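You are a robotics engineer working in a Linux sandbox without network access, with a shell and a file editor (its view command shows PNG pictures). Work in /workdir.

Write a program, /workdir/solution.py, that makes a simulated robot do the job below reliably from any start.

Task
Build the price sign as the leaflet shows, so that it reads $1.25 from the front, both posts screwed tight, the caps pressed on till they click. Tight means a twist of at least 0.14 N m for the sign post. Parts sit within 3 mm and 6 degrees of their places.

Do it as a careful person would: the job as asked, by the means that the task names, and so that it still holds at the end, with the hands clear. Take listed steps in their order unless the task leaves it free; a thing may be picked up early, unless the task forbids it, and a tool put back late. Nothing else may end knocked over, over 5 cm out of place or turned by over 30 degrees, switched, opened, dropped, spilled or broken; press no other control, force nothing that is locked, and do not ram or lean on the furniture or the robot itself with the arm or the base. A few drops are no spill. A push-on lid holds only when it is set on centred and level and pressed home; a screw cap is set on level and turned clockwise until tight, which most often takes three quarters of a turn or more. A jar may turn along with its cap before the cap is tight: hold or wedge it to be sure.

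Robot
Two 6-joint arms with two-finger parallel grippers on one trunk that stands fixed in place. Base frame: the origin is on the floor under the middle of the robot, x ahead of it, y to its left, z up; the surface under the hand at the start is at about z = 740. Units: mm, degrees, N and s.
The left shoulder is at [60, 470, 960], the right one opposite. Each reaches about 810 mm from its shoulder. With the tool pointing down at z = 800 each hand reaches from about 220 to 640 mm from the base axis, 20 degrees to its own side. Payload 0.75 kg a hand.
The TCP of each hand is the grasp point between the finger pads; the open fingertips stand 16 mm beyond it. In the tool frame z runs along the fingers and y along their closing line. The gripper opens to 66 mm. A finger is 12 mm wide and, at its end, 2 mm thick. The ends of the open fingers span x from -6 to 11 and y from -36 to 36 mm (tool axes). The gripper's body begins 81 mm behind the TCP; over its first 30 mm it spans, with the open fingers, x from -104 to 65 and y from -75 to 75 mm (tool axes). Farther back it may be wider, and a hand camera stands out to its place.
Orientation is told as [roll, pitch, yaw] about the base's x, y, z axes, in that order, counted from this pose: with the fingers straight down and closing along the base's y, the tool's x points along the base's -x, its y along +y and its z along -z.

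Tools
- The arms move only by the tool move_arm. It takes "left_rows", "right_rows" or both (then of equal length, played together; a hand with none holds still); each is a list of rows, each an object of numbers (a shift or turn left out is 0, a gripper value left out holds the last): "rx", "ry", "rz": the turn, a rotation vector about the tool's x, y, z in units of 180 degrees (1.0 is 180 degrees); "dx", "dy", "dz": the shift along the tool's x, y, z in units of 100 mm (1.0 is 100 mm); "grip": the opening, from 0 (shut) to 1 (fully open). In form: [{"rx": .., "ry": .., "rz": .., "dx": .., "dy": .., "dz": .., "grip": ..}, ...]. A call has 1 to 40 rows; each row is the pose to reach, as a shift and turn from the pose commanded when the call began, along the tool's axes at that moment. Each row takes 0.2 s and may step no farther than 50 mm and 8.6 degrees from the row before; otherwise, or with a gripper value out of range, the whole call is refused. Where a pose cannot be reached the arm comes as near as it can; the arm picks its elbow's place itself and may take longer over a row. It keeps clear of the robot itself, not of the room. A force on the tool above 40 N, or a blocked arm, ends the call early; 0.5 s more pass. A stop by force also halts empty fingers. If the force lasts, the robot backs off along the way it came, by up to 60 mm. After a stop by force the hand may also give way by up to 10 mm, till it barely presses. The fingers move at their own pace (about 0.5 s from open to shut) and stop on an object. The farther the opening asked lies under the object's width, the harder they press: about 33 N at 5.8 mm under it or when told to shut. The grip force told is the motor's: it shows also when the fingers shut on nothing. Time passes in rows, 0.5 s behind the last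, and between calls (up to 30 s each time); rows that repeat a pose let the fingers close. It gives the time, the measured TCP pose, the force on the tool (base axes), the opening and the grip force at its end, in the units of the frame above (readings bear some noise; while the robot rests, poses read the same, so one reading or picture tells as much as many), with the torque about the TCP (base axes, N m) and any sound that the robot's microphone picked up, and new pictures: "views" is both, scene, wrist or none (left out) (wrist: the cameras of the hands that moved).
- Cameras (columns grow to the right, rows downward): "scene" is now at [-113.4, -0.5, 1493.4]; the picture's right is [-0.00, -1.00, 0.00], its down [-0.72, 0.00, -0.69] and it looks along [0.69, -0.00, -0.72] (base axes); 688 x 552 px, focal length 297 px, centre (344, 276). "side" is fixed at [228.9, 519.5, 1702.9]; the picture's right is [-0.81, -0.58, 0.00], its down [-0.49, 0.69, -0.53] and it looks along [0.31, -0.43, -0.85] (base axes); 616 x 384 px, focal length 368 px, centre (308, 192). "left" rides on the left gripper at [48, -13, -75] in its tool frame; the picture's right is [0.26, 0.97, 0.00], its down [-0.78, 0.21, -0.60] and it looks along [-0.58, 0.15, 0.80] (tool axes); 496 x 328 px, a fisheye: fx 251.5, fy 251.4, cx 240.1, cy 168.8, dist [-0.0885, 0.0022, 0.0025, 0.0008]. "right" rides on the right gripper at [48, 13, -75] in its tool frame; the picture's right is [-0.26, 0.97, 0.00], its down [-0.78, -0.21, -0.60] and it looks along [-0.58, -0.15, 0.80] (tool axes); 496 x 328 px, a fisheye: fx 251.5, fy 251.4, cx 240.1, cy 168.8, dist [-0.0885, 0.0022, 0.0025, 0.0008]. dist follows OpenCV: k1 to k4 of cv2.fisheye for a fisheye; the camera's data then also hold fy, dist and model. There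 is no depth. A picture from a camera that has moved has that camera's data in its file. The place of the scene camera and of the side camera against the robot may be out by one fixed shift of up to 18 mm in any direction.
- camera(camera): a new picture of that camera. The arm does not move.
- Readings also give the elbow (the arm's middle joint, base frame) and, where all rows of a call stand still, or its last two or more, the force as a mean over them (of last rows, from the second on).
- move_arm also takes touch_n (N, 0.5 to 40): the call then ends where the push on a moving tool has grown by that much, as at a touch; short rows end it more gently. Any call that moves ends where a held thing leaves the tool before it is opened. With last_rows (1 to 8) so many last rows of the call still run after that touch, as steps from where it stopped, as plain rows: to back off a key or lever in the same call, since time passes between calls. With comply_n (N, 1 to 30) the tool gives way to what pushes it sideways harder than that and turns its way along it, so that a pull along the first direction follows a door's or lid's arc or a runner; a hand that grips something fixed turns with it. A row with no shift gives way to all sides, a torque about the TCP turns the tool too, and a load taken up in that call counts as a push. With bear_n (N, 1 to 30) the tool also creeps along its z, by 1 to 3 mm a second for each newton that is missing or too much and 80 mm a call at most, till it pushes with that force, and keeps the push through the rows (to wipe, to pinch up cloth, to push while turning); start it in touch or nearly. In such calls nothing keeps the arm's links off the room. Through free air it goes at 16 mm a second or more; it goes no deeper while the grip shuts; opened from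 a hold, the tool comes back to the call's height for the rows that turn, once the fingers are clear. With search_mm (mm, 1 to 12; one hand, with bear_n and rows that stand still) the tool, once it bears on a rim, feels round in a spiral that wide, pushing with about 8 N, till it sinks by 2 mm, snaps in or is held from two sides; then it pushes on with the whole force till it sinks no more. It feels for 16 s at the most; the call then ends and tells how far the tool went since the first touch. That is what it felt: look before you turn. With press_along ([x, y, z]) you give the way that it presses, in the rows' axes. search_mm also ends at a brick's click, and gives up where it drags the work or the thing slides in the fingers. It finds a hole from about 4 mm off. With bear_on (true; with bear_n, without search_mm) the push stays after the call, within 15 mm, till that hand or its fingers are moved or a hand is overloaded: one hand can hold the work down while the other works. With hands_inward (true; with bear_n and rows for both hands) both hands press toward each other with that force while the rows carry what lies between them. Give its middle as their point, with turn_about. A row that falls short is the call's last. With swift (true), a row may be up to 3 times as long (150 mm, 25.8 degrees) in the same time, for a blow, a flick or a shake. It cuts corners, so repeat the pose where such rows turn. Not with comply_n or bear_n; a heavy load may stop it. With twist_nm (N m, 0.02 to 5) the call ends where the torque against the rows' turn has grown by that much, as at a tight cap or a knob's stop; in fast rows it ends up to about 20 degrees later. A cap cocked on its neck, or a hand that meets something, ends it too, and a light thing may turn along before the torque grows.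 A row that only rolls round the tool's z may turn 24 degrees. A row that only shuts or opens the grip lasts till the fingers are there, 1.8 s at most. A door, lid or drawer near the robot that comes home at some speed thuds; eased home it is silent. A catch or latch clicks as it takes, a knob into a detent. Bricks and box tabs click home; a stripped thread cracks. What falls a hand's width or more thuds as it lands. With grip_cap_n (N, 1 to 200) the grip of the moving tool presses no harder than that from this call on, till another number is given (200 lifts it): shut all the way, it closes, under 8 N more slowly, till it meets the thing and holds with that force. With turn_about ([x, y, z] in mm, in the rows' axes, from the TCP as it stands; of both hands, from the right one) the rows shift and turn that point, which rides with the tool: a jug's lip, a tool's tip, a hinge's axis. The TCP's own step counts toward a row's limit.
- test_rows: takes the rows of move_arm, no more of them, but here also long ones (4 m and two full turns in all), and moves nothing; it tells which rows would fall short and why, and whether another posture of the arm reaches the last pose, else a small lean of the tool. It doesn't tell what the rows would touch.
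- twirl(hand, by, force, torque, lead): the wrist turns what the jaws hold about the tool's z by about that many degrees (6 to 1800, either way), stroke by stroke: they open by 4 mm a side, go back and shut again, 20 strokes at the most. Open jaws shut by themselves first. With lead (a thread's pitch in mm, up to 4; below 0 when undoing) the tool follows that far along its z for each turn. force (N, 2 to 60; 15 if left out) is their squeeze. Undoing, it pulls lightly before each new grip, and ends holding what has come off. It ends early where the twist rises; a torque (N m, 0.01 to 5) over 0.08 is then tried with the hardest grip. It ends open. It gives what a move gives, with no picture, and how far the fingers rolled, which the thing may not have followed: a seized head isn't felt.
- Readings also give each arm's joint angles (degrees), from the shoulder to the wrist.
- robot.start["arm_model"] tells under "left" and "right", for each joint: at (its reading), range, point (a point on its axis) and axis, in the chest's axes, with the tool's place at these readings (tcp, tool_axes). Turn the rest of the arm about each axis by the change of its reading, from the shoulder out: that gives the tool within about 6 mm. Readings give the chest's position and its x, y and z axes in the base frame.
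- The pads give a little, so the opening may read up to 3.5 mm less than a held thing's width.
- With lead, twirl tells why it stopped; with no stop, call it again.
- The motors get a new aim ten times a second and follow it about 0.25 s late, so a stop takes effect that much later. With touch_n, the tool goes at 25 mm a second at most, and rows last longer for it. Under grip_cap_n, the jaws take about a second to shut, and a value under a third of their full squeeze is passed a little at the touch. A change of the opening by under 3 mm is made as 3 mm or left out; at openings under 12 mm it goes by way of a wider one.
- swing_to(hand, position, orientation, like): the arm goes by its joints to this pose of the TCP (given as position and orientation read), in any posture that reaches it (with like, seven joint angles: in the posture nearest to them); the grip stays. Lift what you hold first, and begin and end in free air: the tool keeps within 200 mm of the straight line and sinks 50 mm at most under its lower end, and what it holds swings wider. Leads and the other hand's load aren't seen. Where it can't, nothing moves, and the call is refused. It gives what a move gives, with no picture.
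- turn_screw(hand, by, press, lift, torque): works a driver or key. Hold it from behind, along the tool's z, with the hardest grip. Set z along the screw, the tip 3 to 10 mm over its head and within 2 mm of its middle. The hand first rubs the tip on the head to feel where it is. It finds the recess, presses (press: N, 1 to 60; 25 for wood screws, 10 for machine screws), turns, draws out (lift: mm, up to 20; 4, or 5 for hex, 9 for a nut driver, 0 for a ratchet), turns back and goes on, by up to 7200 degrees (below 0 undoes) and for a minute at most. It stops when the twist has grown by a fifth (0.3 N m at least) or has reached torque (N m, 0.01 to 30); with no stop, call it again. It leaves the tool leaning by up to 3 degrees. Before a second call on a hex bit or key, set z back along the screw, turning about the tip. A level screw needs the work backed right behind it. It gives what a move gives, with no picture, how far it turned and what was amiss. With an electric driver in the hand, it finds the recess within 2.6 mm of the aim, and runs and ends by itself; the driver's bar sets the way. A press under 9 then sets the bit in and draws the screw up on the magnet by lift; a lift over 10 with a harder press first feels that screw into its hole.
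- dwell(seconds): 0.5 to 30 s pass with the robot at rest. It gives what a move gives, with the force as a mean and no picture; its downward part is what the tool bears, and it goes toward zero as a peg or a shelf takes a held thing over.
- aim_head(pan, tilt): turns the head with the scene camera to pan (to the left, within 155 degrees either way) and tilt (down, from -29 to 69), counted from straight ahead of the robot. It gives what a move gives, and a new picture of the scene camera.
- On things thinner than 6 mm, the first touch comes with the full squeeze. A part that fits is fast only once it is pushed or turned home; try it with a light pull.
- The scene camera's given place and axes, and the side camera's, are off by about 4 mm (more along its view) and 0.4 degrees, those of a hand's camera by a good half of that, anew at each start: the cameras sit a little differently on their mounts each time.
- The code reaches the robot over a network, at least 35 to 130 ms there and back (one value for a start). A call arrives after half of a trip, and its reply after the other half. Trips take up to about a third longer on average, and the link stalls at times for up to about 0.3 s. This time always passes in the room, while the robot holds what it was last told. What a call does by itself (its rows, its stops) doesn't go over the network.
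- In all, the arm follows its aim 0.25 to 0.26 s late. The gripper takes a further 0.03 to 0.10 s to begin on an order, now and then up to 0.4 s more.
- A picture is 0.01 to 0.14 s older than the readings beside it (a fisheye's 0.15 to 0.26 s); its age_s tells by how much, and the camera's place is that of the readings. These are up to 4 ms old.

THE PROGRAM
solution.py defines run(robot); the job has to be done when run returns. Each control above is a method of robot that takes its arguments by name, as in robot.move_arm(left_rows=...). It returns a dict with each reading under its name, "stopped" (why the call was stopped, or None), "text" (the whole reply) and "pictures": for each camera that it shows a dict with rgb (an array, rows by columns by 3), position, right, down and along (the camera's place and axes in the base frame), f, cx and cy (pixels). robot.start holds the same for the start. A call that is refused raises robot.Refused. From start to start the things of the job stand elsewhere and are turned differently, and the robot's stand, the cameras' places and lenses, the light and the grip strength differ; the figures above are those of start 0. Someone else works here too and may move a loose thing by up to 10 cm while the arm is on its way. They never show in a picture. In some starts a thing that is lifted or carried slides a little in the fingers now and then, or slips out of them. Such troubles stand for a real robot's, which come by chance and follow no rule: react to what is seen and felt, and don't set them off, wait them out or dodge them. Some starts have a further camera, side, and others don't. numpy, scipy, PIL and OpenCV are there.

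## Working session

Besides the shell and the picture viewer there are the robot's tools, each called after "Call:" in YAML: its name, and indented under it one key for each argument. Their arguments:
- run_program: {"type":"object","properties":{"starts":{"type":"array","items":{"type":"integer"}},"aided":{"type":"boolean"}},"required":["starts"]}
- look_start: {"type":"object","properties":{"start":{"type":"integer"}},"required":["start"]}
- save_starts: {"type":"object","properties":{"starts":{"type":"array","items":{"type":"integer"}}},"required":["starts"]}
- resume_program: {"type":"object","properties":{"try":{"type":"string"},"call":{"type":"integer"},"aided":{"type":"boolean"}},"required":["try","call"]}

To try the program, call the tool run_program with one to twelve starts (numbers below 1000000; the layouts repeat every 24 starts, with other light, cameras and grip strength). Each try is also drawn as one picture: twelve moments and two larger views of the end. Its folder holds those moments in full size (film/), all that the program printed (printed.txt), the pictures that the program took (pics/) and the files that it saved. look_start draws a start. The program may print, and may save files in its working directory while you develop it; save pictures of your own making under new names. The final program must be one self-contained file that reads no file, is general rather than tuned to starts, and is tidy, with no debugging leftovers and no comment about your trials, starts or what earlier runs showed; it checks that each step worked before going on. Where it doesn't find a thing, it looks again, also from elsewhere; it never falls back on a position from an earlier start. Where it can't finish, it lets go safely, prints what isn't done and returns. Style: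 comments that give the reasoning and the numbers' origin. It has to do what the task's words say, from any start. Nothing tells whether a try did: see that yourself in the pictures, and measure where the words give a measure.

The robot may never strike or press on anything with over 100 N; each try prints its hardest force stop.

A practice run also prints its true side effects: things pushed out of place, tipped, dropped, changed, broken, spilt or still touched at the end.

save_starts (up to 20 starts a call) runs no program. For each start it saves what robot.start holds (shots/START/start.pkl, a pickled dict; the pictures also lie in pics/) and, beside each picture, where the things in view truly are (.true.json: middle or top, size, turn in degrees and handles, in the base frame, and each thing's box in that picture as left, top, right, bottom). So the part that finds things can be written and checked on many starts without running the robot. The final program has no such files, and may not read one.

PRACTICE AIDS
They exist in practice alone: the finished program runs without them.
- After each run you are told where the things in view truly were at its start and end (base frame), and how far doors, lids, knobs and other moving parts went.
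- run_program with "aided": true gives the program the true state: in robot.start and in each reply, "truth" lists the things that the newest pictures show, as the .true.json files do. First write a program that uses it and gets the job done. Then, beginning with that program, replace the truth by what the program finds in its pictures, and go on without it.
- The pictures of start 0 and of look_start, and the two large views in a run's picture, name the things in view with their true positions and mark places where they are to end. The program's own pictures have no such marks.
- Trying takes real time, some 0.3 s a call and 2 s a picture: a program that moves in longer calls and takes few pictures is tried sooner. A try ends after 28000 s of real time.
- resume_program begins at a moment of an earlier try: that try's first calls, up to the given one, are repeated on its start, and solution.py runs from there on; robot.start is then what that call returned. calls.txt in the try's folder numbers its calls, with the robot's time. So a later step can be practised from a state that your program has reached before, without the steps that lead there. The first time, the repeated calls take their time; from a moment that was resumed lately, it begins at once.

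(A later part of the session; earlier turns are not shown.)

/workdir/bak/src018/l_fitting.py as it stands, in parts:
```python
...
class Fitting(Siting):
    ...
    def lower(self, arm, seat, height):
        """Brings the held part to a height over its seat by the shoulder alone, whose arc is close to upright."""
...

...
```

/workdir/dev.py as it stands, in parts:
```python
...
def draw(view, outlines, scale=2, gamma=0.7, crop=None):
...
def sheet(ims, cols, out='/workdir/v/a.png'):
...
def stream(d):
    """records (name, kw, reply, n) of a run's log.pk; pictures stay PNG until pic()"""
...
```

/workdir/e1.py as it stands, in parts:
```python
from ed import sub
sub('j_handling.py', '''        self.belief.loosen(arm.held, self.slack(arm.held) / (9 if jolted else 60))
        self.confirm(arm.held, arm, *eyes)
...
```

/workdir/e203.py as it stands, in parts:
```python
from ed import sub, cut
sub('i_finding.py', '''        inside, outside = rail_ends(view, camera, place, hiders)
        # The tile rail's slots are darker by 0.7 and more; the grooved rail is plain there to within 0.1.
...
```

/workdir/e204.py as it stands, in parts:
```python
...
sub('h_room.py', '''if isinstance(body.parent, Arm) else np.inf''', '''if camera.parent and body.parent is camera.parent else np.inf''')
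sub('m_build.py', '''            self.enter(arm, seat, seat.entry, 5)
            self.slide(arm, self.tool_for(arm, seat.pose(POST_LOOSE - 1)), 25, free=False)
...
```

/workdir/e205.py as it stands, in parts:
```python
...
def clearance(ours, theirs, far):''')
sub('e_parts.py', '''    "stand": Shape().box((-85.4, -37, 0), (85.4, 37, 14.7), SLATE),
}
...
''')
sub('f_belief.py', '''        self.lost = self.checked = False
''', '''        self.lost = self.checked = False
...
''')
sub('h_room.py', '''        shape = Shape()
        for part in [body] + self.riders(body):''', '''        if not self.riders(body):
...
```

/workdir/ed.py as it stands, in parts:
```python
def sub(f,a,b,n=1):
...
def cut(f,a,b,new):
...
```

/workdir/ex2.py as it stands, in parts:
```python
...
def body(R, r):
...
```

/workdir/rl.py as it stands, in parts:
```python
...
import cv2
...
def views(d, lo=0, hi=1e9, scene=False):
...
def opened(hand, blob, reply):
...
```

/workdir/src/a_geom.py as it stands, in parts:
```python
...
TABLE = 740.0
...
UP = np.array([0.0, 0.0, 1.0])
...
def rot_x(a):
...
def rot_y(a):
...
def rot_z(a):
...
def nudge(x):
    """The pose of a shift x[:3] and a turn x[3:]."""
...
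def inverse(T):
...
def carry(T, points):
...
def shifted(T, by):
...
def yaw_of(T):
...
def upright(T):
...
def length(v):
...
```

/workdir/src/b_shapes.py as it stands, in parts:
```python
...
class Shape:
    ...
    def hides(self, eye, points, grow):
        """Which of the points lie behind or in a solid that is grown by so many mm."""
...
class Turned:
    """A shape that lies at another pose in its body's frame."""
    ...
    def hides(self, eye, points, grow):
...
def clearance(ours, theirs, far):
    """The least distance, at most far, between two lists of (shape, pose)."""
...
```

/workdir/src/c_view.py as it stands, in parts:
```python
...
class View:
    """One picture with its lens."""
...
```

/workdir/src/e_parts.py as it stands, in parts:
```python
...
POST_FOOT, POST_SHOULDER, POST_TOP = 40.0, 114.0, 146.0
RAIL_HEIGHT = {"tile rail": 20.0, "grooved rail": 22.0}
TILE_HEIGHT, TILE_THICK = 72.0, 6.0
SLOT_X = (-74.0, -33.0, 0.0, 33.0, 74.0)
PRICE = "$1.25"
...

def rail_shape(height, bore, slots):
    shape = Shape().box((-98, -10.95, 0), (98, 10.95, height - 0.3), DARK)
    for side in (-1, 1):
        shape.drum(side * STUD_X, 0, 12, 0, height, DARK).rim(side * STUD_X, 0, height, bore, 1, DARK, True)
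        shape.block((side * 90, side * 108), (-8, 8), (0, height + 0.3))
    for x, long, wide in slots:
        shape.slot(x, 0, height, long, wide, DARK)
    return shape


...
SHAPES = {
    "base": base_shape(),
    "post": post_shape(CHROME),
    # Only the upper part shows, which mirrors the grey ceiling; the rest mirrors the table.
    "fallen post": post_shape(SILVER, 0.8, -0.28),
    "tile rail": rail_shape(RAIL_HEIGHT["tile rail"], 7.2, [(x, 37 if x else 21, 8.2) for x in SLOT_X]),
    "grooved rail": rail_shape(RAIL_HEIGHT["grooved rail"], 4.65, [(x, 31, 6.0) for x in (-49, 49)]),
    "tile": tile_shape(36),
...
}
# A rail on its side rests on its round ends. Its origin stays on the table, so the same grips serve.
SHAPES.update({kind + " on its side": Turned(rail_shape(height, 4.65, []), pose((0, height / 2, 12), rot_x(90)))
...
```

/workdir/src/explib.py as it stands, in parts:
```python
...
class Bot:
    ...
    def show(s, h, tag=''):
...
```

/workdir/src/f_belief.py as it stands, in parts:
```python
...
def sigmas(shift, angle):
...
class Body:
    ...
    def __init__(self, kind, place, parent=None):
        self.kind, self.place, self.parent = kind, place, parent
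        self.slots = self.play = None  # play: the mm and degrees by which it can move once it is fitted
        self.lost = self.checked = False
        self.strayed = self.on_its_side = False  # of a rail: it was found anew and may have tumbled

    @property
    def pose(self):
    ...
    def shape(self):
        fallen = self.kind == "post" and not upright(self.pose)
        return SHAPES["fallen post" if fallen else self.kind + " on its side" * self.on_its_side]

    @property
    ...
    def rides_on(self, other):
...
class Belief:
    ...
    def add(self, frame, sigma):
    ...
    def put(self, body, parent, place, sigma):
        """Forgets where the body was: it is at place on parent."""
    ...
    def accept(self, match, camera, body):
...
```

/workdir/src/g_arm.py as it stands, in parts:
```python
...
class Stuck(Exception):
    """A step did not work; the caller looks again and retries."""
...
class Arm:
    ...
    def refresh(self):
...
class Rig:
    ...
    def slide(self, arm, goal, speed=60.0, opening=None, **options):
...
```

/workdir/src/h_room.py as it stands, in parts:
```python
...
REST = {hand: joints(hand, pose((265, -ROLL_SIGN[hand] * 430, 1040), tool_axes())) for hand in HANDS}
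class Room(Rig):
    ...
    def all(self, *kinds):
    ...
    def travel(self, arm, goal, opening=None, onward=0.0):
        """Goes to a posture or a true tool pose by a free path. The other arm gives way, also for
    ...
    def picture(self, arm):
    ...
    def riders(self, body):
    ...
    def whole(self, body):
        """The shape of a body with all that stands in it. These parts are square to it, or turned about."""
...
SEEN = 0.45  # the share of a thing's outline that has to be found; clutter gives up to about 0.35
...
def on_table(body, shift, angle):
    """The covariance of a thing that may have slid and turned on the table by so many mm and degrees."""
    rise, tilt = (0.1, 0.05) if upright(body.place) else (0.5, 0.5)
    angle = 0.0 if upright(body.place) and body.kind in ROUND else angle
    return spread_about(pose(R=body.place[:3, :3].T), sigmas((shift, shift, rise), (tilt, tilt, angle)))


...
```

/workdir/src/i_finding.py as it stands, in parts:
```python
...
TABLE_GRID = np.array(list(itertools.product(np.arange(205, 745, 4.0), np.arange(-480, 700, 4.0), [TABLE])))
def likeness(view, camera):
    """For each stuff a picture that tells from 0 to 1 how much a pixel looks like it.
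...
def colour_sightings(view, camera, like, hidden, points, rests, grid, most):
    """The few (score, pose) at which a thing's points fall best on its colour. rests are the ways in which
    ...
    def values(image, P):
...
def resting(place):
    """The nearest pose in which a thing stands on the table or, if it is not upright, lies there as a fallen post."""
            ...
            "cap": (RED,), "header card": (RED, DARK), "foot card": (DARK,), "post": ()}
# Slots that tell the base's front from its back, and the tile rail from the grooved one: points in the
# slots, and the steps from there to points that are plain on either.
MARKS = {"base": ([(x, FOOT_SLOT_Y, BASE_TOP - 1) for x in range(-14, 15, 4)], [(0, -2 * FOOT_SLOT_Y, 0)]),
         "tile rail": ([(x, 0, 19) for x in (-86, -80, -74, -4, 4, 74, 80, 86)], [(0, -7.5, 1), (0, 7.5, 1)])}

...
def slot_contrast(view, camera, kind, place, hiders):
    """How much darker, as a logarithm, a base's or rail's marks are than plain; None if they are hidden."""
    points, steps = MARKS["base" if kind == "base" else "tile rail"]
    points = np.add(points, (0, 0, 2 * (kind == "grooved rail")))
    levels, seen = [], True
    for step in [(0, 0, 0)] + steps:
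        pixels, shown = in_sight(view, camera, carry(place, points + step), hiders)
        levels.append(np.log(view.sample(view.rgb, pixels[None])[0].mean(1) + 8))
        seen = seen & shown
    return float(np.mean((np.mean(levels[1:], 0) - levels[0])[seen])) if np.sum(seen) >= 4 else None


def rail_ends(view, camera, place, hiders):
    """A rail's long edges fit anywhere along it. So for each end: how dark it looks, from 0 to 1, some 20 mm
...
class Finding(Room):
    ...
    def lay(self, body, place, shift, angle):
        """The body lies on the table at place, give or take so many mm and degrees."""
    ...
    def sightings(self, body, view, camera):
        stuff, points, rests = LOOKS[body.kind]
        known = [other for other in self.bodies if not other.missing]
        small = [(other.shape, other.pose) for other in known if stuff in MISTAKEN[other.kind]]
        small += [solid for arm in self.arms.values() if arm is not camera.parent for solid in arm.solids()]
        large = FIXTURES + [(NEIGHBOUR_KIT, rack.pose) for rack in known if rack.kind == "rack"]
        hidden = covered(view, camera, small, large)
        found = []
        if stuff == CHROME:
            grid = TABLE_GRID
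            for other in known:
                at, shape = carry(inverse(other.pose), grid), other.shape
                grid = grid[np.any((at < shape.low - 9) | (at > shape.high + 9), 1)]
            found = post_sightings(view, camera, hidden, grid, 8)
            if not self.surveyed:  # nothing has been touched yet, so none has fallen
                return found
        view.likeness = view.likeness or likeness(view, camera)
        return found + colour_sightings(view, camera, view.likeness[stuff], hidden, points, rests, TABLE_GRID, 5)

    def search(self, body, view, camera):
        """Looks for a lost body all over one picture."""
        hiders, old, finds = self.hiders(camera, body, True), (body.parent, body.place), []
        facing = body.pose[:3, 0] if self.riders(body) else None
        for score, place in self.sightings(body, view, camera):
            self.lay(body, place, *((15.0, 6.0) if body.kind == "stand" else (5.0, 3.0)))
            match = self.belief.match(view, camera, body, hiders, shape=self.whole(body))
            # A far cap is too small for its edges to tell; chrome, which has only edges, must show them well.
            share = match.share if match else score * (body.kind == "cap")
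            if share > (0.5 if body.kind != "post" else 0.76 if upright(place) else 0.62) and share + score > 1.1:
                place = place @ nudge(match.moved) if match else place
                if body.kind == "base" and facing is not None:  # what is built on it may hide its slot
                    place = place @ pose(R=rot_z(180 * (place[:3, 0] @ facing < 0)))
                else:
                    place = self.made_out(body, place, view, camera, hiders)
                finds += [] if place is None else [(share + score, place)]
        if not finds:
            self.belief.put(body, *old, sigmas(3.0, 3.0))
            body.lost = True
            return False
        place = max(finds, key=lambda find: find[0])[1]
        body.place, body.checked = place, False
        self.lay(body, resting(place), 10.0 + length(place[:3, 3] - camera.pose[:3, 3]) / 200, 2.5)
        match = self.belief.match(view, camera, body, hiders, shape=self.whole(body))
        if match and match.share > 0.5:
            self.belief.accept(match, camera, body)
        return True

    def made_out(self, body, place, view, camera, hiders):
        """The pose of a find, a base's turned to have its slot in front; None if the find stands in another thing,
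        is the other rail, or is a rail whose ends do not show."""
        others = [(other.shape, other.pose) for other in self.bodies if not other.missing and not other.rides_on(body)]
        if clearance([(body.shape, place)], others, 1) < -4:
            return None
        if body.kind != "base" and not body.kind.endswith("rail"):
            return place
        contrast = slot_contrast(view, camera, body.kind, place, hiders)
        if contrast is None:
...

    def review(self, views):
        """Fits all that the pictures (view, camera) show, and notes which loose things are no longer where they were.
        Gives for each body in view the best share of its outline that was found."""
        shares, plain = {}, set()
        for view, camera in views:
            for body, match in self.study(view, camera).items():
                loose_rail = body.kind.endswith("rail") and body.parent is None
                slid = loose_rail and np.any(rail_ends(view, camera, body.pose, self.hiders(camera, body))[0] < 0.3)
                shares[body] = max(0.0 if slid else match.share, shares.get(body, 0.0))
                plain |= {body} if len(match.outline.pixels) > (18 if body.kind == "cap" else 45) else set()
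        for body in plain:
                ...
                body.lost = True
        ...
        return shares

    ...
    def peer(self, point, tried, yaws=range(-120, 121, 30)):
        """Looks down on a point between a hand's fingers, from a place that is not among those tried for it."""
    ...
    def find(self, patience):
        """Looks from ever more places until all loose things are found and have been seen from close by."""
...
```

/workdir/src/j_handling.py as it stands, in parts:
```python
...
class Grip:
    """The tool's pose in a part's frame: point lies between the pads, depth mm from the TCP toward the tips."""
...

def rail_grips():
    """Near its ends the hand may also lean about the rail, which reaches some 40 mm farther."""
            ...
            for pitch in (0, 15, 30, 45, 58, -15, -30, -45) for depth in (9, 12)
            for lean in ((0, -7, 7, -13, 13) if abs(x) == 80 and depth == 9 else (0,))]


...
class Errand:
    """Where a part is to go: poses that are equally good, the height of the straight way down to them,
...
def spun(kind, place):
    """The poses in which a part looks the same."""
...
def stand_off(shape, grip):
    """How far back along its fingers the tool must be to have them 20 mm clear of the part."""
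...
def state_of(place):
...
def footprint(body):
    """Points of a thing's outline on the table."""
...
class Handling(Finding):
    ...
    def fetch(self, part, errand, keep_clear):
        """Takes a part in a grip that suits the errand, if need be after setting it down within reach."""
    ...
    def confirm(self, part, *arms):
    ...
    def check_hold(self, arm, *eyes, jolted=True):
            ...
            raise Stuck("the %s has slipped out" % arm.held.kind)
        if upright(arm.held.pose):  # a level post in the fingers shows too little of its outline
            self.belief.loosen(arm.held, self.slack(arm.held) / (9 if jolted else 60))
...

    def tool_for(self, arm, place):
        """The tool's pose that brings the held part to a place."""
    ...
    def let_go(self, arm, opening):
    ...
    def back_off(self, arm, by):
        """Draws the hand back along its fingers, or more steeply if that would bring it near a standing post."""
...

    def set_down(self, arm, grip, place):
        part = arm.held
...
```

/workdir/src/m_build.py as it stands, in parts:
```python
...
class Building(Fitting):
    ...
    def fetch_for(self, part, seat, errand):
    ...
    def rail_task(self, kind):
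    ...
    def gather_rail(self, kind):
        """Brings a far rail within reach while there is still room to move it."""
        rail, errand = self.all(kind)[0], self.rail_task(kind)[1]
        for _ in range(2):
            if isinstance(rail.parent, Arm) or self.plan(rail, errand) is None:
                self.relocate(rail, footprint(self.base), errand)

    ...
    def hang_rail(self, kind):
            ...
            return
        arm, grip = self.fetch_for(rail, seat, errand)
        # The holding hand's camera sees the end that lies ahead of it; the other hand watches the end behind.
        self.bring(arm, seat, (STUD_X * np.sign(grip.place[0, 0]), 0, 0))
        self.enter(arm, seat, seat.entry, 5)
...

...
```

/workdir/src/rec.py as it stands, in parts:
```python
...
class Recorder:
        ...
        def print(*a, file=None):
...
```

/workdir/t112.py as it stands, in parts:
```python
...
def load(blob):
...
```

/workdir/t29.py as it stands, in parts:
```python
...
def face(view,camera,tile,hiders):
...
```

```bash
cd /workdir && cat > e206.py <<'EOF'
from ed import sub, cut
cut('e_parts.py', '# A rail on its side rests', None, '''# A rail that has fallen is drawn without slots till it is known to be upright. On its side it rests on its round
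# ends; its origin stays on the table, so that the same grips serve.
TUMBLED = (" without slots", " on its side")


def tumbled_shapes(kind):
    shape = rail_shape(RAIL_HEIGHT[kind], RAIL_BORE[kind], [])
    return {kind + TUMBLED[0]: shape, kind + TUMBLED[1]: Turned(shape, pose((0, RAIL_HEIGHT[kind] / 2, 12), rot_x(90)))}


SHAPES.update(**tumbled_shapes("tile rail"), **tumbled_shapes("grooved rail"))


''')
sub('e_parts.py', '''RAIL_HEIGHT = {"tile rail": 20.0, "grooved rail": 22.0}
''', '''RAIL_HEIGHT = {"tile rail": 20.0, "grooved rail": 22.0}
RAIL_BORE = {"tile rail": 7.2, "grooved rail": 4.65}
''')
sub('e_parts.py', '''def rail_shape(height, bore, slots):
    shape =''', '''def rail_shape(kind, slots=()):
    height, bore = RAIL_HEIGHT[kind], RAIL_BORE[kind]
    shape =''')
sub('e_parts.py', 'rail_shape(RAIL_HEIGHT["tile rail"], 7.2, ', 'rail_shape("tile rail", ')
sub('e_parts.py', 'rail_shape(RAIL_HEIGHT["grooved rail"], 4.65, ', 'rail_shape("grooved rail", ')
cut('e_parts.py', 'def tumbled_shapes(kind):', None, '''SHAPES.update({kind + TUMBLED[0]: rail_shape(kind) for kind in RAIL_HEIGHT})
SHAPES.update({kind + TUMBLED[1]: Turned(rail_shape(kind), pose((0, height / 2, 12), rot_x(90)))
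               for kind, height in RAIL_HEIGHT.items()})


''')
sub('e_parts.py', '''" on its side")


SHAPES''', '''" on its side")
SHAPES''')
sub('f_belief.py', '''        self.strayed = self.on_its_side = False  # of a rail: it was found anew and may have tumbled
''', '''        self.tumbled = ""
''')
sub('f_belief.py', '''        fallen = self.kind == "post" and not upright(self.pose)
        return SHAPES["fallen post" if fallen else self.kind + " on its side" * self.on_its_side]
''', '''        return SHAPES["fallen post" if self.kind == "post" and not upright(self.pose) else self.kind + self.tumbled]
''')
sub('h_room.py', '''    rise, tilt = (0.1, 0.05) if upright(body.place) else (0.5, 0.5)
''', '''    propped = body.place[2, 3] > TABLE + 3
    rise, tilt = (0.5, 0.5) if not upright(body.place) else (2.0, 1.5) if propped else (0.1, 0.05)
''')
sub('i_finding.py', '''# Slots that tell the base's front from its back, and the tile rail from the grooved one: points in the
# slots, and the steps from there to points that are plain on either.
''', '''# Slots that tell the base's front from its back, the tile rail from the grooved one, and a rail's top from its other
# faces: points in the slots, and the steps from there to plain points. The groove below runs past all of the last.
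''')
sub('i_finding.py', '''[(0, -7.5, 1), (0, 7.5, 1)])}''', '''[(0, -7.5, 1), (0, 7.5, 1)]),
         "grooved rail": ([(x, 0, 21) for x in (-57, -52, -46, -41, 41, 46, 52, 57)], [(-33, 0, 1), (33, 0, 1)])}''')
sub('i_finding.py', '''    """How much darker, as a logarithm, a base's or rail's marks are than plain; None if they are hidden."""
    points, steps = MARKS["base" if kind == "base" else "tile rail"]
    points = np.add(points, (0, 0, 2 * (kind == "grooved rail")))
''', '''    """How much darker, as a logarithm, the marks of a kind are than plain; None if they are hidden."""
    points, steps = MARKS[kind]
''')
sub('i_finding.py', 'carry(place, points + step), hiders)', 'carry(place, np.add(points, step)), hiders)')
cut('i_finding.py', '''        view.likeness = view.likeness or likeness(view, camera)
        return found + colour''', '    def review(self, views):', '''        view.likeness = view.likeness or likeness(view, camera)
        found += colour_sightings(view, camera, view.likeness[stuff], hidden, points, rests, TABLE_GRID, 5)
        # A rail may have fallen on something. Then it is higher, and so nearer along the line of sight.
        for (score, place), rise in itertools.product(found, (10, 20) if self.may_tumble(body) else ()):
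            sight = camera.pose[:3, 3] - place[:3, 3]
            place = self.at_rest(body, shifted(place, sight * rise / sight[2]))
            found += [(score, place)] if abs(place[2, 3] - TABLE - rise) < 6 else []
        return found

    def may_tumble(self, body):
        return self.surveyed and body.kind.endswith("rail")

    def at_rest(self, body, place):
        """The pose in which a body comes to rest there; a rail does so on top of the loose things under it."""
        place = resting(place)
        if not self.may_tumble(body):
            return place
        xs, tilts = np.linspace(-118, 118, 60), np.arange(-14, 14.5, 0.5)
        columns, heights = carry(place, [(x, 0, z) for x in xs for z in np.arange(0.5, 32)]), np.zeros(len(xs))
        for other in self.bodies:
            if other is not body and other.parent is None and not other.lost:
                back = inverse(other.pose)
                under = other.shape.hides(carry(back, place[:3, 3] + 5000 * UP), carry(back, columns), 0)
                heights = np.maximum(heights, under.reshape(len(xs), -1).sum(1))
        # Of all tilts it takes the one that has its middle lowest.
        rises = np.max(heights + np.tan(np.radians(tilts))[:, None] * xs, 1)
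        return place @ pose(UP * rises.min(), rot_y(tilts[rises.argmin()]))

    def search(self, body, view, camera):
        """Looks for a lost body all over one picture."""
        hiders, old, facing, finds = self.hiders(camera, body, True), (body.parent, body.place), body.pose[:3, 0], []
        ways = TUMBLED if self.may_tumble(body) else ("",)
        for (score, place), tumbled in itertools.product(self.sightings(body, view, camera), ways):
            body.tumbled = tumbled
            self.lay(body, place, *((15.0, 6.0) if body.kind == "stand" else (5.0, 3.0)))
            match = self.belief.match(view, camera, body, hiders, shape=self.whole(body))
            # A far cap is too small for its edges to tell; chrome, which has only edges, must show them well.
            share = match.share if match else score * (body.kind == "cap")
            if share > (0.5 if body.kind != "post" else 0.76 if upright(place) else 0.62) and share + score > 1.1:
                place = place @ nudge(match.moved) if match else place
                built_on = body.kind == "base" and self.riders(body)  # which may hide its slot
                if built_on or tumbled:
                    place = place @ pose(R=rot_z(180 * (place[:3, 0] @ facing < 0)))
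                place = place if built_on else self.made_out(body, place, view, camera, hiders)
                finds += [] if place is None else [(share + score, place, tumbled)]
        if not finds:
            self.belief.put(body, *old, sigmas(3.0, 3.0))
            body.lost = True
            return False
        _, place, body.tumbled = max(finds, key=lambda find: find[0])
        body.checked = False
        self.lay(body, self.at_rest(body, place), 10.0 + length(place[:3, 3] - camera.pose[:3, 3]) / 200, 2.5)
        match = self.belief.match(view, camera, body, hiders, shape=self.whole(body))
        if match and match.share > 0.5:
            self.belief.accept(match, camera, body)
        return True

    def made_out(self, body, place, view, camera, hiders):
        """The pose of a find, a base's turned to have its slot in front; None if the find stands in another thing,
        is the other rail, or is a rail whose ends do not show."""
        others = [(other.shape, other.pose) for other in self.bodies if not other.missing and not other.rides_on(body)]
        if clearance([(body.shape, self.at_rest(body, place) if place[2, 3] > TABLE + 99 else place)], others, 1) < -4:
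            return None
        if body.kind == "base":
            contrast = slot_contrast(view, camera, "base", place, hiders) or 0.0
            return place @ pose(R=rot_z(180 * (contrast < 0))) if abs(contrast) > 0.15 else None
        if not body.kind.endswith("rail"):
            return place
        inside, outside = rail_ends(view, camera, place, hiders)
        if not (np.any(inside - outside > 0.5) or np.all(inside > 0.8)):
            return None
        if body.tumbled and not any(other.missing for other in self.all(*RAIL_HEIGHT) if other is not body):
            return place
        # The tile rail's slots are darker by 0.7 and more; the grooved rail is plain there to within 0.1.
        level = shifted(place, (RAIL_HEIGHT[body.kind] - RAIL_HEIGHT["tile rail"]) * UP)
        contrast = slot_contrast(view, camera, "tile rail", level, hiders)
        return place if contrast is not None and (contrast > 0.35) == (body.kind == "tile rail") else None

''')
sub('i_finding.py', 'self.at_rest(body, place) if place[2, 3] > TABLE + 99 else place', 'place')
sub('j_handling.py', '''            for lean in ((0, -7, 7, -13, 13) if abs(x) == 80 and depth == 9 else (0,))]
''', '''            for lean in ((0, -7, 7, -13, 13) if abs(x) == 80 and depth == 9 else (0,))] + TIPPING_GRIPS
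''')
sub('j_handling.py', '''def rail_grips():''', '''# To tip a rail over, the fingers hold its upper half and lean it on an edge by 54 degrees: that is 5 past its balance
# and leaves the gripper's bar 11 mm over the table. TIPPED counts from the place on which it then falls.
TIPPING_GRIPS = [Grip((x, 0, 16), yaw, 0, 12, 21, 20, 9 + abs(x) / 30) for x in (0, -20, 20) for yaw in (0, 180)]
TIPPED = pose((0, 11, 0), rot_x(54)) @ pose((0, 11, 0))


def rail_grips():''')
sub('j_handling.py', '''        if upright(arm.held.pose):  # a level post''', '''        if arm.held.shape is not SHAPES["fallen post"]:  # a level post''')
cut('j_handling.py', '    def set_down(self, arm, grip, place):', None, '''    def lower(self, arm, place):
        """Carries the held part over a place on the table and lowers it till it bears there."""
        self.travel(arm, self.tool_for(arm, shifted(place, 25 * UP)))
        self.check_hold(arm)
        self.slide(arm, self.tool_for(arm, shifted(place, 5 * UP)), 50)
        self.slide(arm, self.tool_for(arm, shifted(place, -1.5 * UP)), 25, free=False)

    def set_down(self, arm, grip, place):
        part = arm.held
        self.lower(arm, place)
        self.let_go(arm, grip.opening)
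        self.lay(part, resting(part.pose), 3.5, 1.5)
        self.back_off(arm, stand_off(part.shape, grip))
        self.confirm(part, arm)

    def slots_up(self, rail):
        """On top, a rail's slots are darker than plain by 0.3 and more; its other faces are even to within 0.1."""
        tried = []
        for _ in range(4):
            if self.peer(rail.pose[:3, 3], tried).get(rail, 0.0) > SEEN:
                view, camera = self.views[0]
                contrast = slot_contrast(view, camera, rail.kind, rail.pose, self.hiders(camera, rail))
                if contrast is not None:
                    return contrast > 0.18
        raise Stuck("the top of the %s does not show" % rail.kind)

    def turn_up(self, rail, keep_clear):
        """A rail that has fallen may lie on any face. It is tipped over, always the same way, till it is upright."""
        for _ in range(5):
            if not rail.tumbled or rail.parent is None and self.slots_up(rail):
                rail.tumbled = ""
                return
            spots = itertools.islice(self.spots(rail, pose(), keep_clear), 0, 1500, 7)
            errand = Errand([place @ TIPPED for spot in spots for place in spun(rail.kind, spot)], 30,
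                            suits=lambda grip: grip in TIPPING_GRIPS, play=6)
            arm, grip, place = self.fetch(rail, errand, keep_clear)
            self.lower(arm, shifted(place, -2 * UP))
            self.let_go(arm, grip.width + errand.play)
            self.lay(rail, resting(rail.pose @ inverse(TIPPED)), 8.0, 4.0)
            self.back_off(arm, 60)
            rail.lost = True
            self.peer(rail.pose[:3, 3], [])
            self.find(10)
        raise Stuck("the %s does not come upright" % rail.kind)


''')
sub('m_build.py', '''        rail, errand = self.all(kind)[0], self.rail_task(kind)[1]
''', '''        rail, errand = self.all(kind)[0], self.rail_task(kind)[1]
        self.turn_up(rail, footprint(self.base))
''')
sub('m_build.py', '''            return
        arm, grip = self.fetch_for(rail, seat, errand)
''', '''            return
        self.turn_up(rail, footprint(self.base))
        arm, grip = self.fetch_for(rail, seat, errand)
''')
EOF
python e206.py && sed -i 's/^Body.strayed.*/Body.tumbled = ""/' rl.py && grep -n "slot_contrast" src/*.py t119.py | cut -c1-140 && cat > t126.py <<'EOF'
# replays the search for a dropped rail in recorded views
from rl import *
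for arg in sys.argv[1:]:
  run,kind,lo,hi=arg.split(':'); d=glob.glob('runs/*_start'+run)[-1]; kind={'t':'tile rail','g':'grooved rail'}[kind]; last=None; print('==',arg)
  items=[]; J=None
  for name,kw,r,k in stream(d):
    if k>int(hi)+3: break
    if name=='camera' and int(lo)<=k<=int(hi): items.append([k,kw['camera'],r,last])
    if name=='note' and kw=='before':
        last=r[2]
        for it in items:
            if it[0]==r[0]: it[3]=r[2]
  for n,cam,reply,blob in items:
    t=[t for t in reply.get('truth') or [] if t['name']==kind]
    if cam=='scene':
        J=load(blob); v=View(pic(reply['pictures']['scene'])); camera=J.head
        for a in J.arms.values(): a.q=np.array(REST[a.hand]); a.refresh()
    else:
        J,a,v=opened(cam,blob,reply); camera=a.camera
    b=J.all(kind)[0]; b.lost=True; b.parent=None
    for a in J.arms.values(): a.held=None
    if cam!='scene': J.review([(v,camera)])
    t0=time.time(); ok=J.search(b,v,camera); s=''
    if ok:
        c=carry(b.pose,(0,0,11)); m=J.belief.match(v,camera,b,J.hiders(camera,b)); con=slot_contrast(v,camera,kind,b.pose,J.hiders(camera,b))
        s='%s %s tilt %.1f share %.2f con %s'%(b.tumbled,c.round(),np.degrees(np.arccos(min(1,b.pose[2,2]))),m.share if m else 0,con and round(con,2))
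        if t: s+=' err %s %.0f'%((c-t[0]['centre']).round(),(yaw_of(b.pose)-t[0]['yaw']+90)%180-90)
    print(n,cam[0],'(%d,%d)'%(t[0]['centre'][2],t[0]['tilt']) if t else '-',[o.kind for o in J.bodies if o.lost and o is not b] or '',s,'%.0fs'%(time.time()-t0))
EOF
export OMP_NUM_THREADS=1; (python t126.py 225:t:113:150 226:t:277:313 228:t:257:293 233:t:85:123 > /tmp/o1 2>&1 & python t126.py 227:g:460:497 229:t:356:392 234:t:220:257 231:t:222:258 181:g:432:448 > /tmp/o2 2>&1 & wait); cat /tmp/o1 /tmp/o2
```

```text
src/i_finding.py:155:def slot_contrast(view, camera, kind, place, hiders):
src/i_finding.py:307:            contrast = slot_contrast(view, camera, "base", place, hiders) or 0.0
src/i_finding.py:318:        contrast = slot_contrast(view, camera, "tile rail", level, hiders)
src/j_handling.py:345:                contrast = slot_contrast(view, camera, rail.kind, rail.pose, self.hiders(camera, rail))
t119.py:15:        out=mo(self,body,place,view,camera,hiders); print('   made_out',state_of(place),out is not None,slot_contrast(view,camera
== 225:t:113:150
113 s (765,8)   on its side [597. 129. 751.] tilt 0.0 share 0.52 con -0.27 err [168. 128. -14.] 82 8s
116 l (765,8)   3s
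117 r (765,8)   without slots [407. -17. 761.] tilt 4.6 share 0.71 con None err [-22. -18.  -4.] 16 8s
120 s (765,8)   4s
123 l (765,8)   on its side [436. -10. 767.] tilt 10.8 share 0.81 con 0.97 err [  7. -11.   2.] 1 8s
126 l (765,8)   without slots [436.  -5. 764.] tilt 7.4 share 0.95 con 1.0 err [ 7. -6. -1.] -0 7s
129 r (765,8)   without slots [436.  -4. 765.] tilt 6.8 share 0.85 con 0.71 err [ 7. -5.  0.] -0 7s
132 l (765,8)   3s
135 r (765,8)   without slots [436.  -3. 765.] tilt 7.4 share 0.96 con 1.03 err [ 7. -4. -0.] 0 8s
138 r (765,8)   7s
141 l (765,8)   4s
144 r (765,8)   3s
147 l (765,8)   6s
150 r (765,8)   7s
== 226:t:277:313
277 s (770,2)   10s
280 l (770,2)   on its side [305. -41. 771.] tilt 3.2 share 0.91 con None err [-20. -10.   1.] -2 7s
281 r (770,2)   9s
283 s (770,2)   without slots [324. -32. 771.] tilt 2.1 share 0.98 con 1.7 err [-1. -1.  1.] -0 7s
286 l (770,2)   on its side [322. -31. 773.] tilt 0.4 share 0.90 con 1.69 err [-3.  0.  3.] 0 10s
289 l (770,2)   without slots [324. -32. 769.] tilt 3.2 share 0.90 con 1.27 err [-1. -1. -1.] -1 12s
292 l (770,2)   without slots [324. -32. 770.] tilt 2.2 share 0.91 con 1.63 err [-1. -1.  0.] -0 10s
295 r (770,2)   8s
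298 r (770,2)   without slots [324. -32. 773.] tilt 2.2 share 0.82 con 0.79 err [-1. -1.  3.] -1 13s
301 l (770,2)   4s
304 r (770,2)   6s
307 r (770,2)   9s
310 l (770,2)   without slots [325. -34. 770.] tilt 2.0 share 0.85 con 0.63 err [-0. -3. -0.] 0 6s
313 r (770,2)   9s
== 228:t:257:293
257 s (770,2)   on its side [573.  10. 751.] tilt 0.0 share 0.45 con -0.1 err [266.  25. -19.] -9 10s
260 l (770,2)   5s
261 r (770,2)   8s
263 s (770,2)   8s
266 l (770,2)   7s
269 l (770,2)   12s
272 l (770,2)   5s
275 r (770,2)   5s
278 r (770,2)   6s
281 l (770,2)   5s
284 r (770,2)   4s
287 l (770,2)   5s
290 r (770,2)   5s
293 r (770,2)   6s
== 233:t:85:123
85 s (763,6)   8s
88 l (763,6)   8s
89 r (763,6)   9s
92 s (763,6)   without slots [ 445. -179.  764.] tilt 6.5 share 0.98 con 1.64 err [-10.  -3.   1.] 0 6s
95 r (763,6)   without slots [ 447. -178.  764.] tilt 7.0 share 0.90 con 1.09 err [-8. -2.  1.] 0 11s
98 r (763,6)   without slots [ 447. -177.  764.] tilt 6.9 share 0.92 con 1.12 err [-8. -1.  1.] 0 11s
101 r (763,6)   without slots [ 446. -179.  762.] tilt 6.6 share 0.79 con 1.0 err [-9. -3. -1.] 0 13s
104 r (763,6)   5s
107 r (763,6)   9s
110 r (763,6)   without slots [ 446. -179.  763.] tilt 5.9 share 0.95 con 1.57 err [-9. -3. -0.] 1 10s
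113 l (763,6)   without slots [ 444. -178.  764.] tilt 6.1 share 0.83 con 0.26 err [-11.  -2.   1.] 1 9s
116 l (763,6)   3s
120 r (763,6)   10s
123 r (763,6)   without slots [ 446. -178.  763.] tilt 6.5 share 0.90 con 1.67 err [-9. -2. -0.] 0 10s
== 227:g:460:497
460 s (764,6) ['tile rail']  without slots [271. -47. 751.] tilt 0.0 share 0.94 con -0.07 err [-99.  35. -13.] -77 11s
463 l (764,6) ['tile rail']  without slots [363. -94. 751.] tilt 0.0 share 0.84 con 0.45 err [ -7. -12. -13.] 6 7s
464 r (764,6) ['tile rail']  8s
467 r (764,6) ['tile rail']  on its side [371. -82. 751.] tilt 0.0 share 0.71 con 0.89 err [  1.  -0. -13.] -2 7s
470 r (764,6) ['tile rail']  without slots [373. -82. 751.] tilt 0.0 share 0.48 con 0.5 err [  3.   0. -13.] -2 8s
473 s (764,6) ['tile rail']  on its side [373. -84. 751.] tilt 0.0 share 0.93 con 0.66 err [  3.  -2. -13.] -1 7s
476 r (764,6) ['tile rail']  on its side [269. -48. 751.] tilt 0.0 share 0.85 con -0.15 err [-101.   34.  -13.] -77 10s
479 r (764,6) ['tile rail']  without slots [373. -78. 751.] tilt 0.0 share 0.95 con 0.71 err [  3.   4. -13.] -4 7s
482 l (764,6) ['tile rail']  on its side [363. -93. 751.] tilt 0.0 share 0.59 con 0.33 err [ -7. -11. -13.] 5 7s
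485 r (764,6) ['tile rail']  without slots [371. -81. 751.] tilt 0.0 share 0.91 con 1.22 err [  1.   1. -13.] -2 13s
488 r (764,6) ['tile rail']  on its side [270. -47. 751.] tilt 0.0 share 0.78 con -0.13 err [-100.   35.  -13.] -77 10s
491 l (764,6) ['tile rail']  without slots [370. -93. 751.] tilt 0.0 share 0.67 con 1.22 err [  0. -11. -13.] 3 8s
494 l (764,6) ['tile rail']  without slots [365. -89. 751.] tilt 0.0 share 0.80 con 1.26 err [ -5.  -7. -13.] 3 8s
497 r (764,6) ['tile rail']  without slots [370. -81. 751.] tilt 0.0 share 0.87 con 0.65 err [  0.   1. -13.] -2 7s
== 229:t:356:392
356 s (772,89)   7s
359 l (772,89)   7s
360 r (772,89)   10s
362 s (772,89)   without slots [318. -30. 771.] tilt 3.4 share 0.84 con 0.01 err [-2. -6. -1.] 0 5s
365 l (772,89)   without slots [320. -34. 765.] tilt 8.1 share 0.82 con 0.01 err [ -0. -10.  -7.] -2 10s
368 l (772,89)   without slots [319. -34. 763.] tilt 8.5 share 0.78 con -0.0 err [ -1. -10.  -9.] -1 11s
371 l (772,89)   on its side [315. -34. 767.] tilt 6.3 share 0.88 con -0.2 err [ -5. -10.  -5.] -4 10s
374 r (772,89)   8s
377 r (772,89)   on its side [316. -32. 772.] tilt 2.7 share 0.91 con -0.02 err [-4. -8.  0.] 1 11s
380 l (772,89)   6s
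383 r (772,89)   6s
386 r (772,89)   10s
389 l (772,89)   without slots [322. -47. 768.] tilt 4.1 share 0.98 con None err [  2. -23.  -4.] 2 7s
392 r (772,89)   6s
== 234:t:220:257
220 s (752,90)   9s
223 l (752,90)   on its side [ 470. -276.  751.] tilt 0.0 share 0.76 con None err [-3. 11. -1.] -2 5s
224 r (752,90)   5s
227 s (752,90)   on its side [ 476. -288.  751.] tilt 0.0 share 0.98 con -0.07 err [ 3. -1. -1.] -0 5s
230 r (752,90)   without slots [ 473. -274.  751.] tilt 0.0 share 0.89 con 0.04 err [-0. 13. -1.] -0 6s
233 r (752,90)   on its side [ 476. -288.  751.] tilt 0.0 share 0.98 con -0.02 err [ 3. -1. -1.] -0 9s
236 r (752,90)   on its side [ 477. -289.  751.] tilt 0.0 share 0.96 con -0.02 err [ 4. -2. -1.] -0 10s
239 r (752,90)   on its side [ 481. -302.  751.] tilt 0.0 share 0.69 con None err [  8. -15.  -1.] -0 6s
242 r (752,90)   on its side [ 482. -302.  751.] tilt 0.0 share 0.91 con None err [  9. -15.  -1.] 0 6s
245 r (752,90)   on its side [ 476. -289.  751.] tilt 0.0 share 0.96 con -0.08 err [ 3. -2. -1.] -0 6s
248 r (752,90)   on its side [ 477. -289.  751.] tilt 0.0 share 0.99 con -0.02 err [ 4. -2. -1.] -0 7s
251 r (752,90)   on its side [ 477. -289.  751.] tilt 0.0 share 0.95 con -0.14 err [ 4. -2. -1.] -0 8s
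254 l (752,90)   3s
257 l (752,90)   3s
== 231:t:222:258
222 s (750,180)   without slots [ 512. -309.  751.] tilt 0.0 share 0.81 con -0.03 err [ 146. -316.    1.] -57 7s
225 l (750,180)   without slots [370.   2. 751.] tilt 0.0 share 0.77 con 0.02 err [ 4. -5.  1.] 1 7s
226 r (750,180)   9s
228 s (750,180)   on its side [367.   6. 751.] tilt 0.0 share 0.93 con -0.02 err [ 1. -1.  1.] -0 5s
231 r (750,180)   without slots [368.   6. 751.] tilt 0.0 share 0.89 con 0.03 err [ 2. -1.  1.] 0 9s
234 r (750,180)   without slots [368.   6. 751.] tilt 0.0 share 0.89 con 0.05 err [ 2. -1.  1.] -0 7s
237 l (750,180)   on its side [368.   7. 751.] tilt 0.0 share 0.83 con -0.04 err [2. 0. 1.] -0 6s
240 r (750,180)   4s
243 l (750,180)   without slots [367.   6. 751.] tilt 0.0 share 0.71 con -0.01 err [ 1. -1.  1.] 0 8s
246 l (750,180)   7s
249 r (750,180)   without slots [368.   6. 751.] tilt 0.0 share 0.85 con 0.08 err [ 2. -1.  1.] -0 5s
252 l (750,180)   without slots [368.   5. 751.] tilt 0.0 share 0.74 con -0.0 err [ 2. -2.  1.] 0 7s
255 r (750,180)   4s
258 l (750,180)   on its side [367.   8. 751.] tilt 0.0 share 0.84 con -0.14 err [1. 1. 1.] -0 6s
== 181:g:432:448
432 l (752,90)   3s
433 r (752,90)   7s
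436 s (752,90)   on its side [ 460. -190.  751.] tilt 0.0 share 0.99 con -0.03 err [ 2. -1. -1.] 1 4s
439 r (752,90)   on its side [ 460. -191.  751.] tilt 0.0 share 0.98 con -0.01 err [ 2. -2. -1.] 1 6s
442 r (752,90)   on its side [ 460. -191.  751.] tilt 0.0 share 0.88 con 0.01 err [ 2. -2. -1.] 0 9s
445 r (752,90)   on its side [ 460. -192.  751.] tilt 0.0 share 0.94 con 0.11 err [ 2. -3. -1.] 1 11s
448 r (752,90)   on its side [ 459. -192.  751.] tilt 0.0 share 0.88 con 0.18 err [ 1. -3. -1.] 0 6s
```

```bash
cd /workdir && cat > t127.py <<'EOF'
from rl import *
run,kind,ns=sys.argv[1:4]; d=glob.glob('runs/*_start'+run)[-1]; kind={'t':'tile rail','g':'grooved rail'}[kind]; ns=[int(n) for n in ns.split(',')]
ims=[]
for n,hand,blob,reply in views(d,min(ns),max(ns)):
    if n not in ns: continue
    J,a,v=opened(hand,blob,reply); camera=a.camera; b=J.all(kind)[0]; b.lost=True; b.parent=None; J.review([(v,camera)])
    print(n,[(t['name'],t['centre'],t['yaw']) for t in reply['truth'] if t['name'].endswith(('rail','base'))],[(o.kind,state_of(o.pose),o.lost) for o in J.bodies if o.kind.endswith(('rail','base'))])
    hid=J.hiders(camera,b,True); ol=[]
    for s,p in J.sightings(b,v,camera):
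        b.tumbled=TUMBLED[0]; J.lay(b,p,5,3); m=J.belief.match(v,camera,b,hid)
        if m:
            q=p@nudge(m.moved); others=[(o.shape,o.pose) for o in J.bodies if not o.missing and o is not b]
            print('  %.2f'%s,state_of(p),p[2,3].round(),'share %.2f'%m.share,q[:3,3].round(),'clear %.1f'%clearance([(b.shape,q)],others,1),rail_ends(v,camera,q,hid).ravel()); ol.append(m.outline)
    ims.append(draw(v,ol)[::-1,::-1])
sheet(ims,2)
EOF
python t127.py 228 t 269,278
```

```text
269 [('sign base', [343.0, 100.0, 755.0], -39.0), ('tile rail', [307.0, -15.0, 770.0], 24.0), ('grooved rail', [293.0, -125.0, 751.0], -61.0)] [('base', array([345.64, 107.02, -38.84]), False), ('tile rail', array([ 312.63,  -13.86, -142.91]), True), ('grooved rail', array([ 299.03, -118.1 ,  120.06]), False)]
  0.62 [253. -40.  27.] 740.0 share 0.50 [251. -37. 740.] clear -9.7 [nan  1. nan nan]
  0.61 [253. -28.  18.] 740.0 share 0.41 [241. -28. 740.] clear -8.9 [nan  1. nan nan]
  0.61 [257. -52.  36.] 740.0 share 0.29 [246. -50. 740.] clear -8.8 [nan  1. nan nan]
  0.60 [265. -16.  15.] 740.0 share 0.42 [268. -28. 740.] clear -6.1 [nan  1. nan nan]
  0.60 [229. -44.  21.] 740.0 share 0.40 [237. -43. 740.] clear -9.2 [nan  1. nan nan]
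  0.62 [258.66 -32.41  27.  ] 762.0 share 0.41 [253. -30. 756.] clear -6.9 [ nan 1.    nan 0.87]
  0.61 [258.66 -21.13  18.  ] 761.0 share 0.00 [258. -33. 755.] clear -7.7 [nan  1. nan nan]
  0.61 [262.42 -43.68  36.  ] 762.0 share 0.29 [263. -36. 762.] clear -0.7 [ nan 1.    nan 0.34]
  0.60 [269.93  -9.86  15.  ] 761.0 share 0.30 [266. -15. 761.] clear -2.0 [ nan 1.    nan 0.92]
  0.60 [236.11 -36.16  21.  ] 761.0 share 0.47 [240. -40. 761.] clear -1.6 [nan  1. nan  1.]
278 [('sign base', [343.0, 100.0, 755.0], -39.0), ('tile rail', [307.0, -15.0, 770.0], 24.0), ('grooved rail', [293.0, -125.0, 751.0], -61.0)] [('base', array([346.45, 106.34, -38.89]), False), ('tile rail', array([ 312.63,  -13.86, -142.91]), True), ('grooved rail', array([ 299.51, -118.52,  120.  ]), False)]
  0.69 [245. -28.  24.] 740.0 share 0.64 [254. -25. 740.] clear -8.5 [ nan 0.99  nan  nan]
  0.65 [225. -32.  21.] 740.0 share 0.59 [219. -39. 740.] clear -8.8 [nan  1. nan  1.]
  0.64 [237. -40.  30.] 740.0 share 0.59 [235. -33. 740.] clear -8.4 [nan  1. nan nan]
  0.64 [217. -44.  27.] 740.0 share 0.59 [216. -42. 740.] clear -8.4 [ nan 0.96  nan 1.  ]
  0.64 [229. -20.  15.] 740.0 share 0.63 [235. -33. 740.] clear -8.8 [nan  1. nan nan]
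  0.69 [242.63 -36.84  24.  ] 762.0 share 0.49 [241. -39. 760.] clear -2.4 [ nan 1.    nan 0.99]
  0.65 [223.84 -40.6   21.  ] 759.0 share 0.66 [236. -40. 758.] clear -3.2 [nan  1. nan  1.]
  0.64 [235.11 -48.11  30.  ] 760.0 share 0.69 [236. -41. 760.] clear -1.7 [nan  1. nan  1.]
  0.64 [216.32 -51.87  27.  ] 758.0 share 0.46 [219. -47. 757.] clear -1.8 [ nan 0.99  nan 1.  ]
  0.64 [227.6  -29.32  15.  ] 761.0 share 0.44 [236. -40. 759.] clear -2.4 [nan  1. nan  1.]
```

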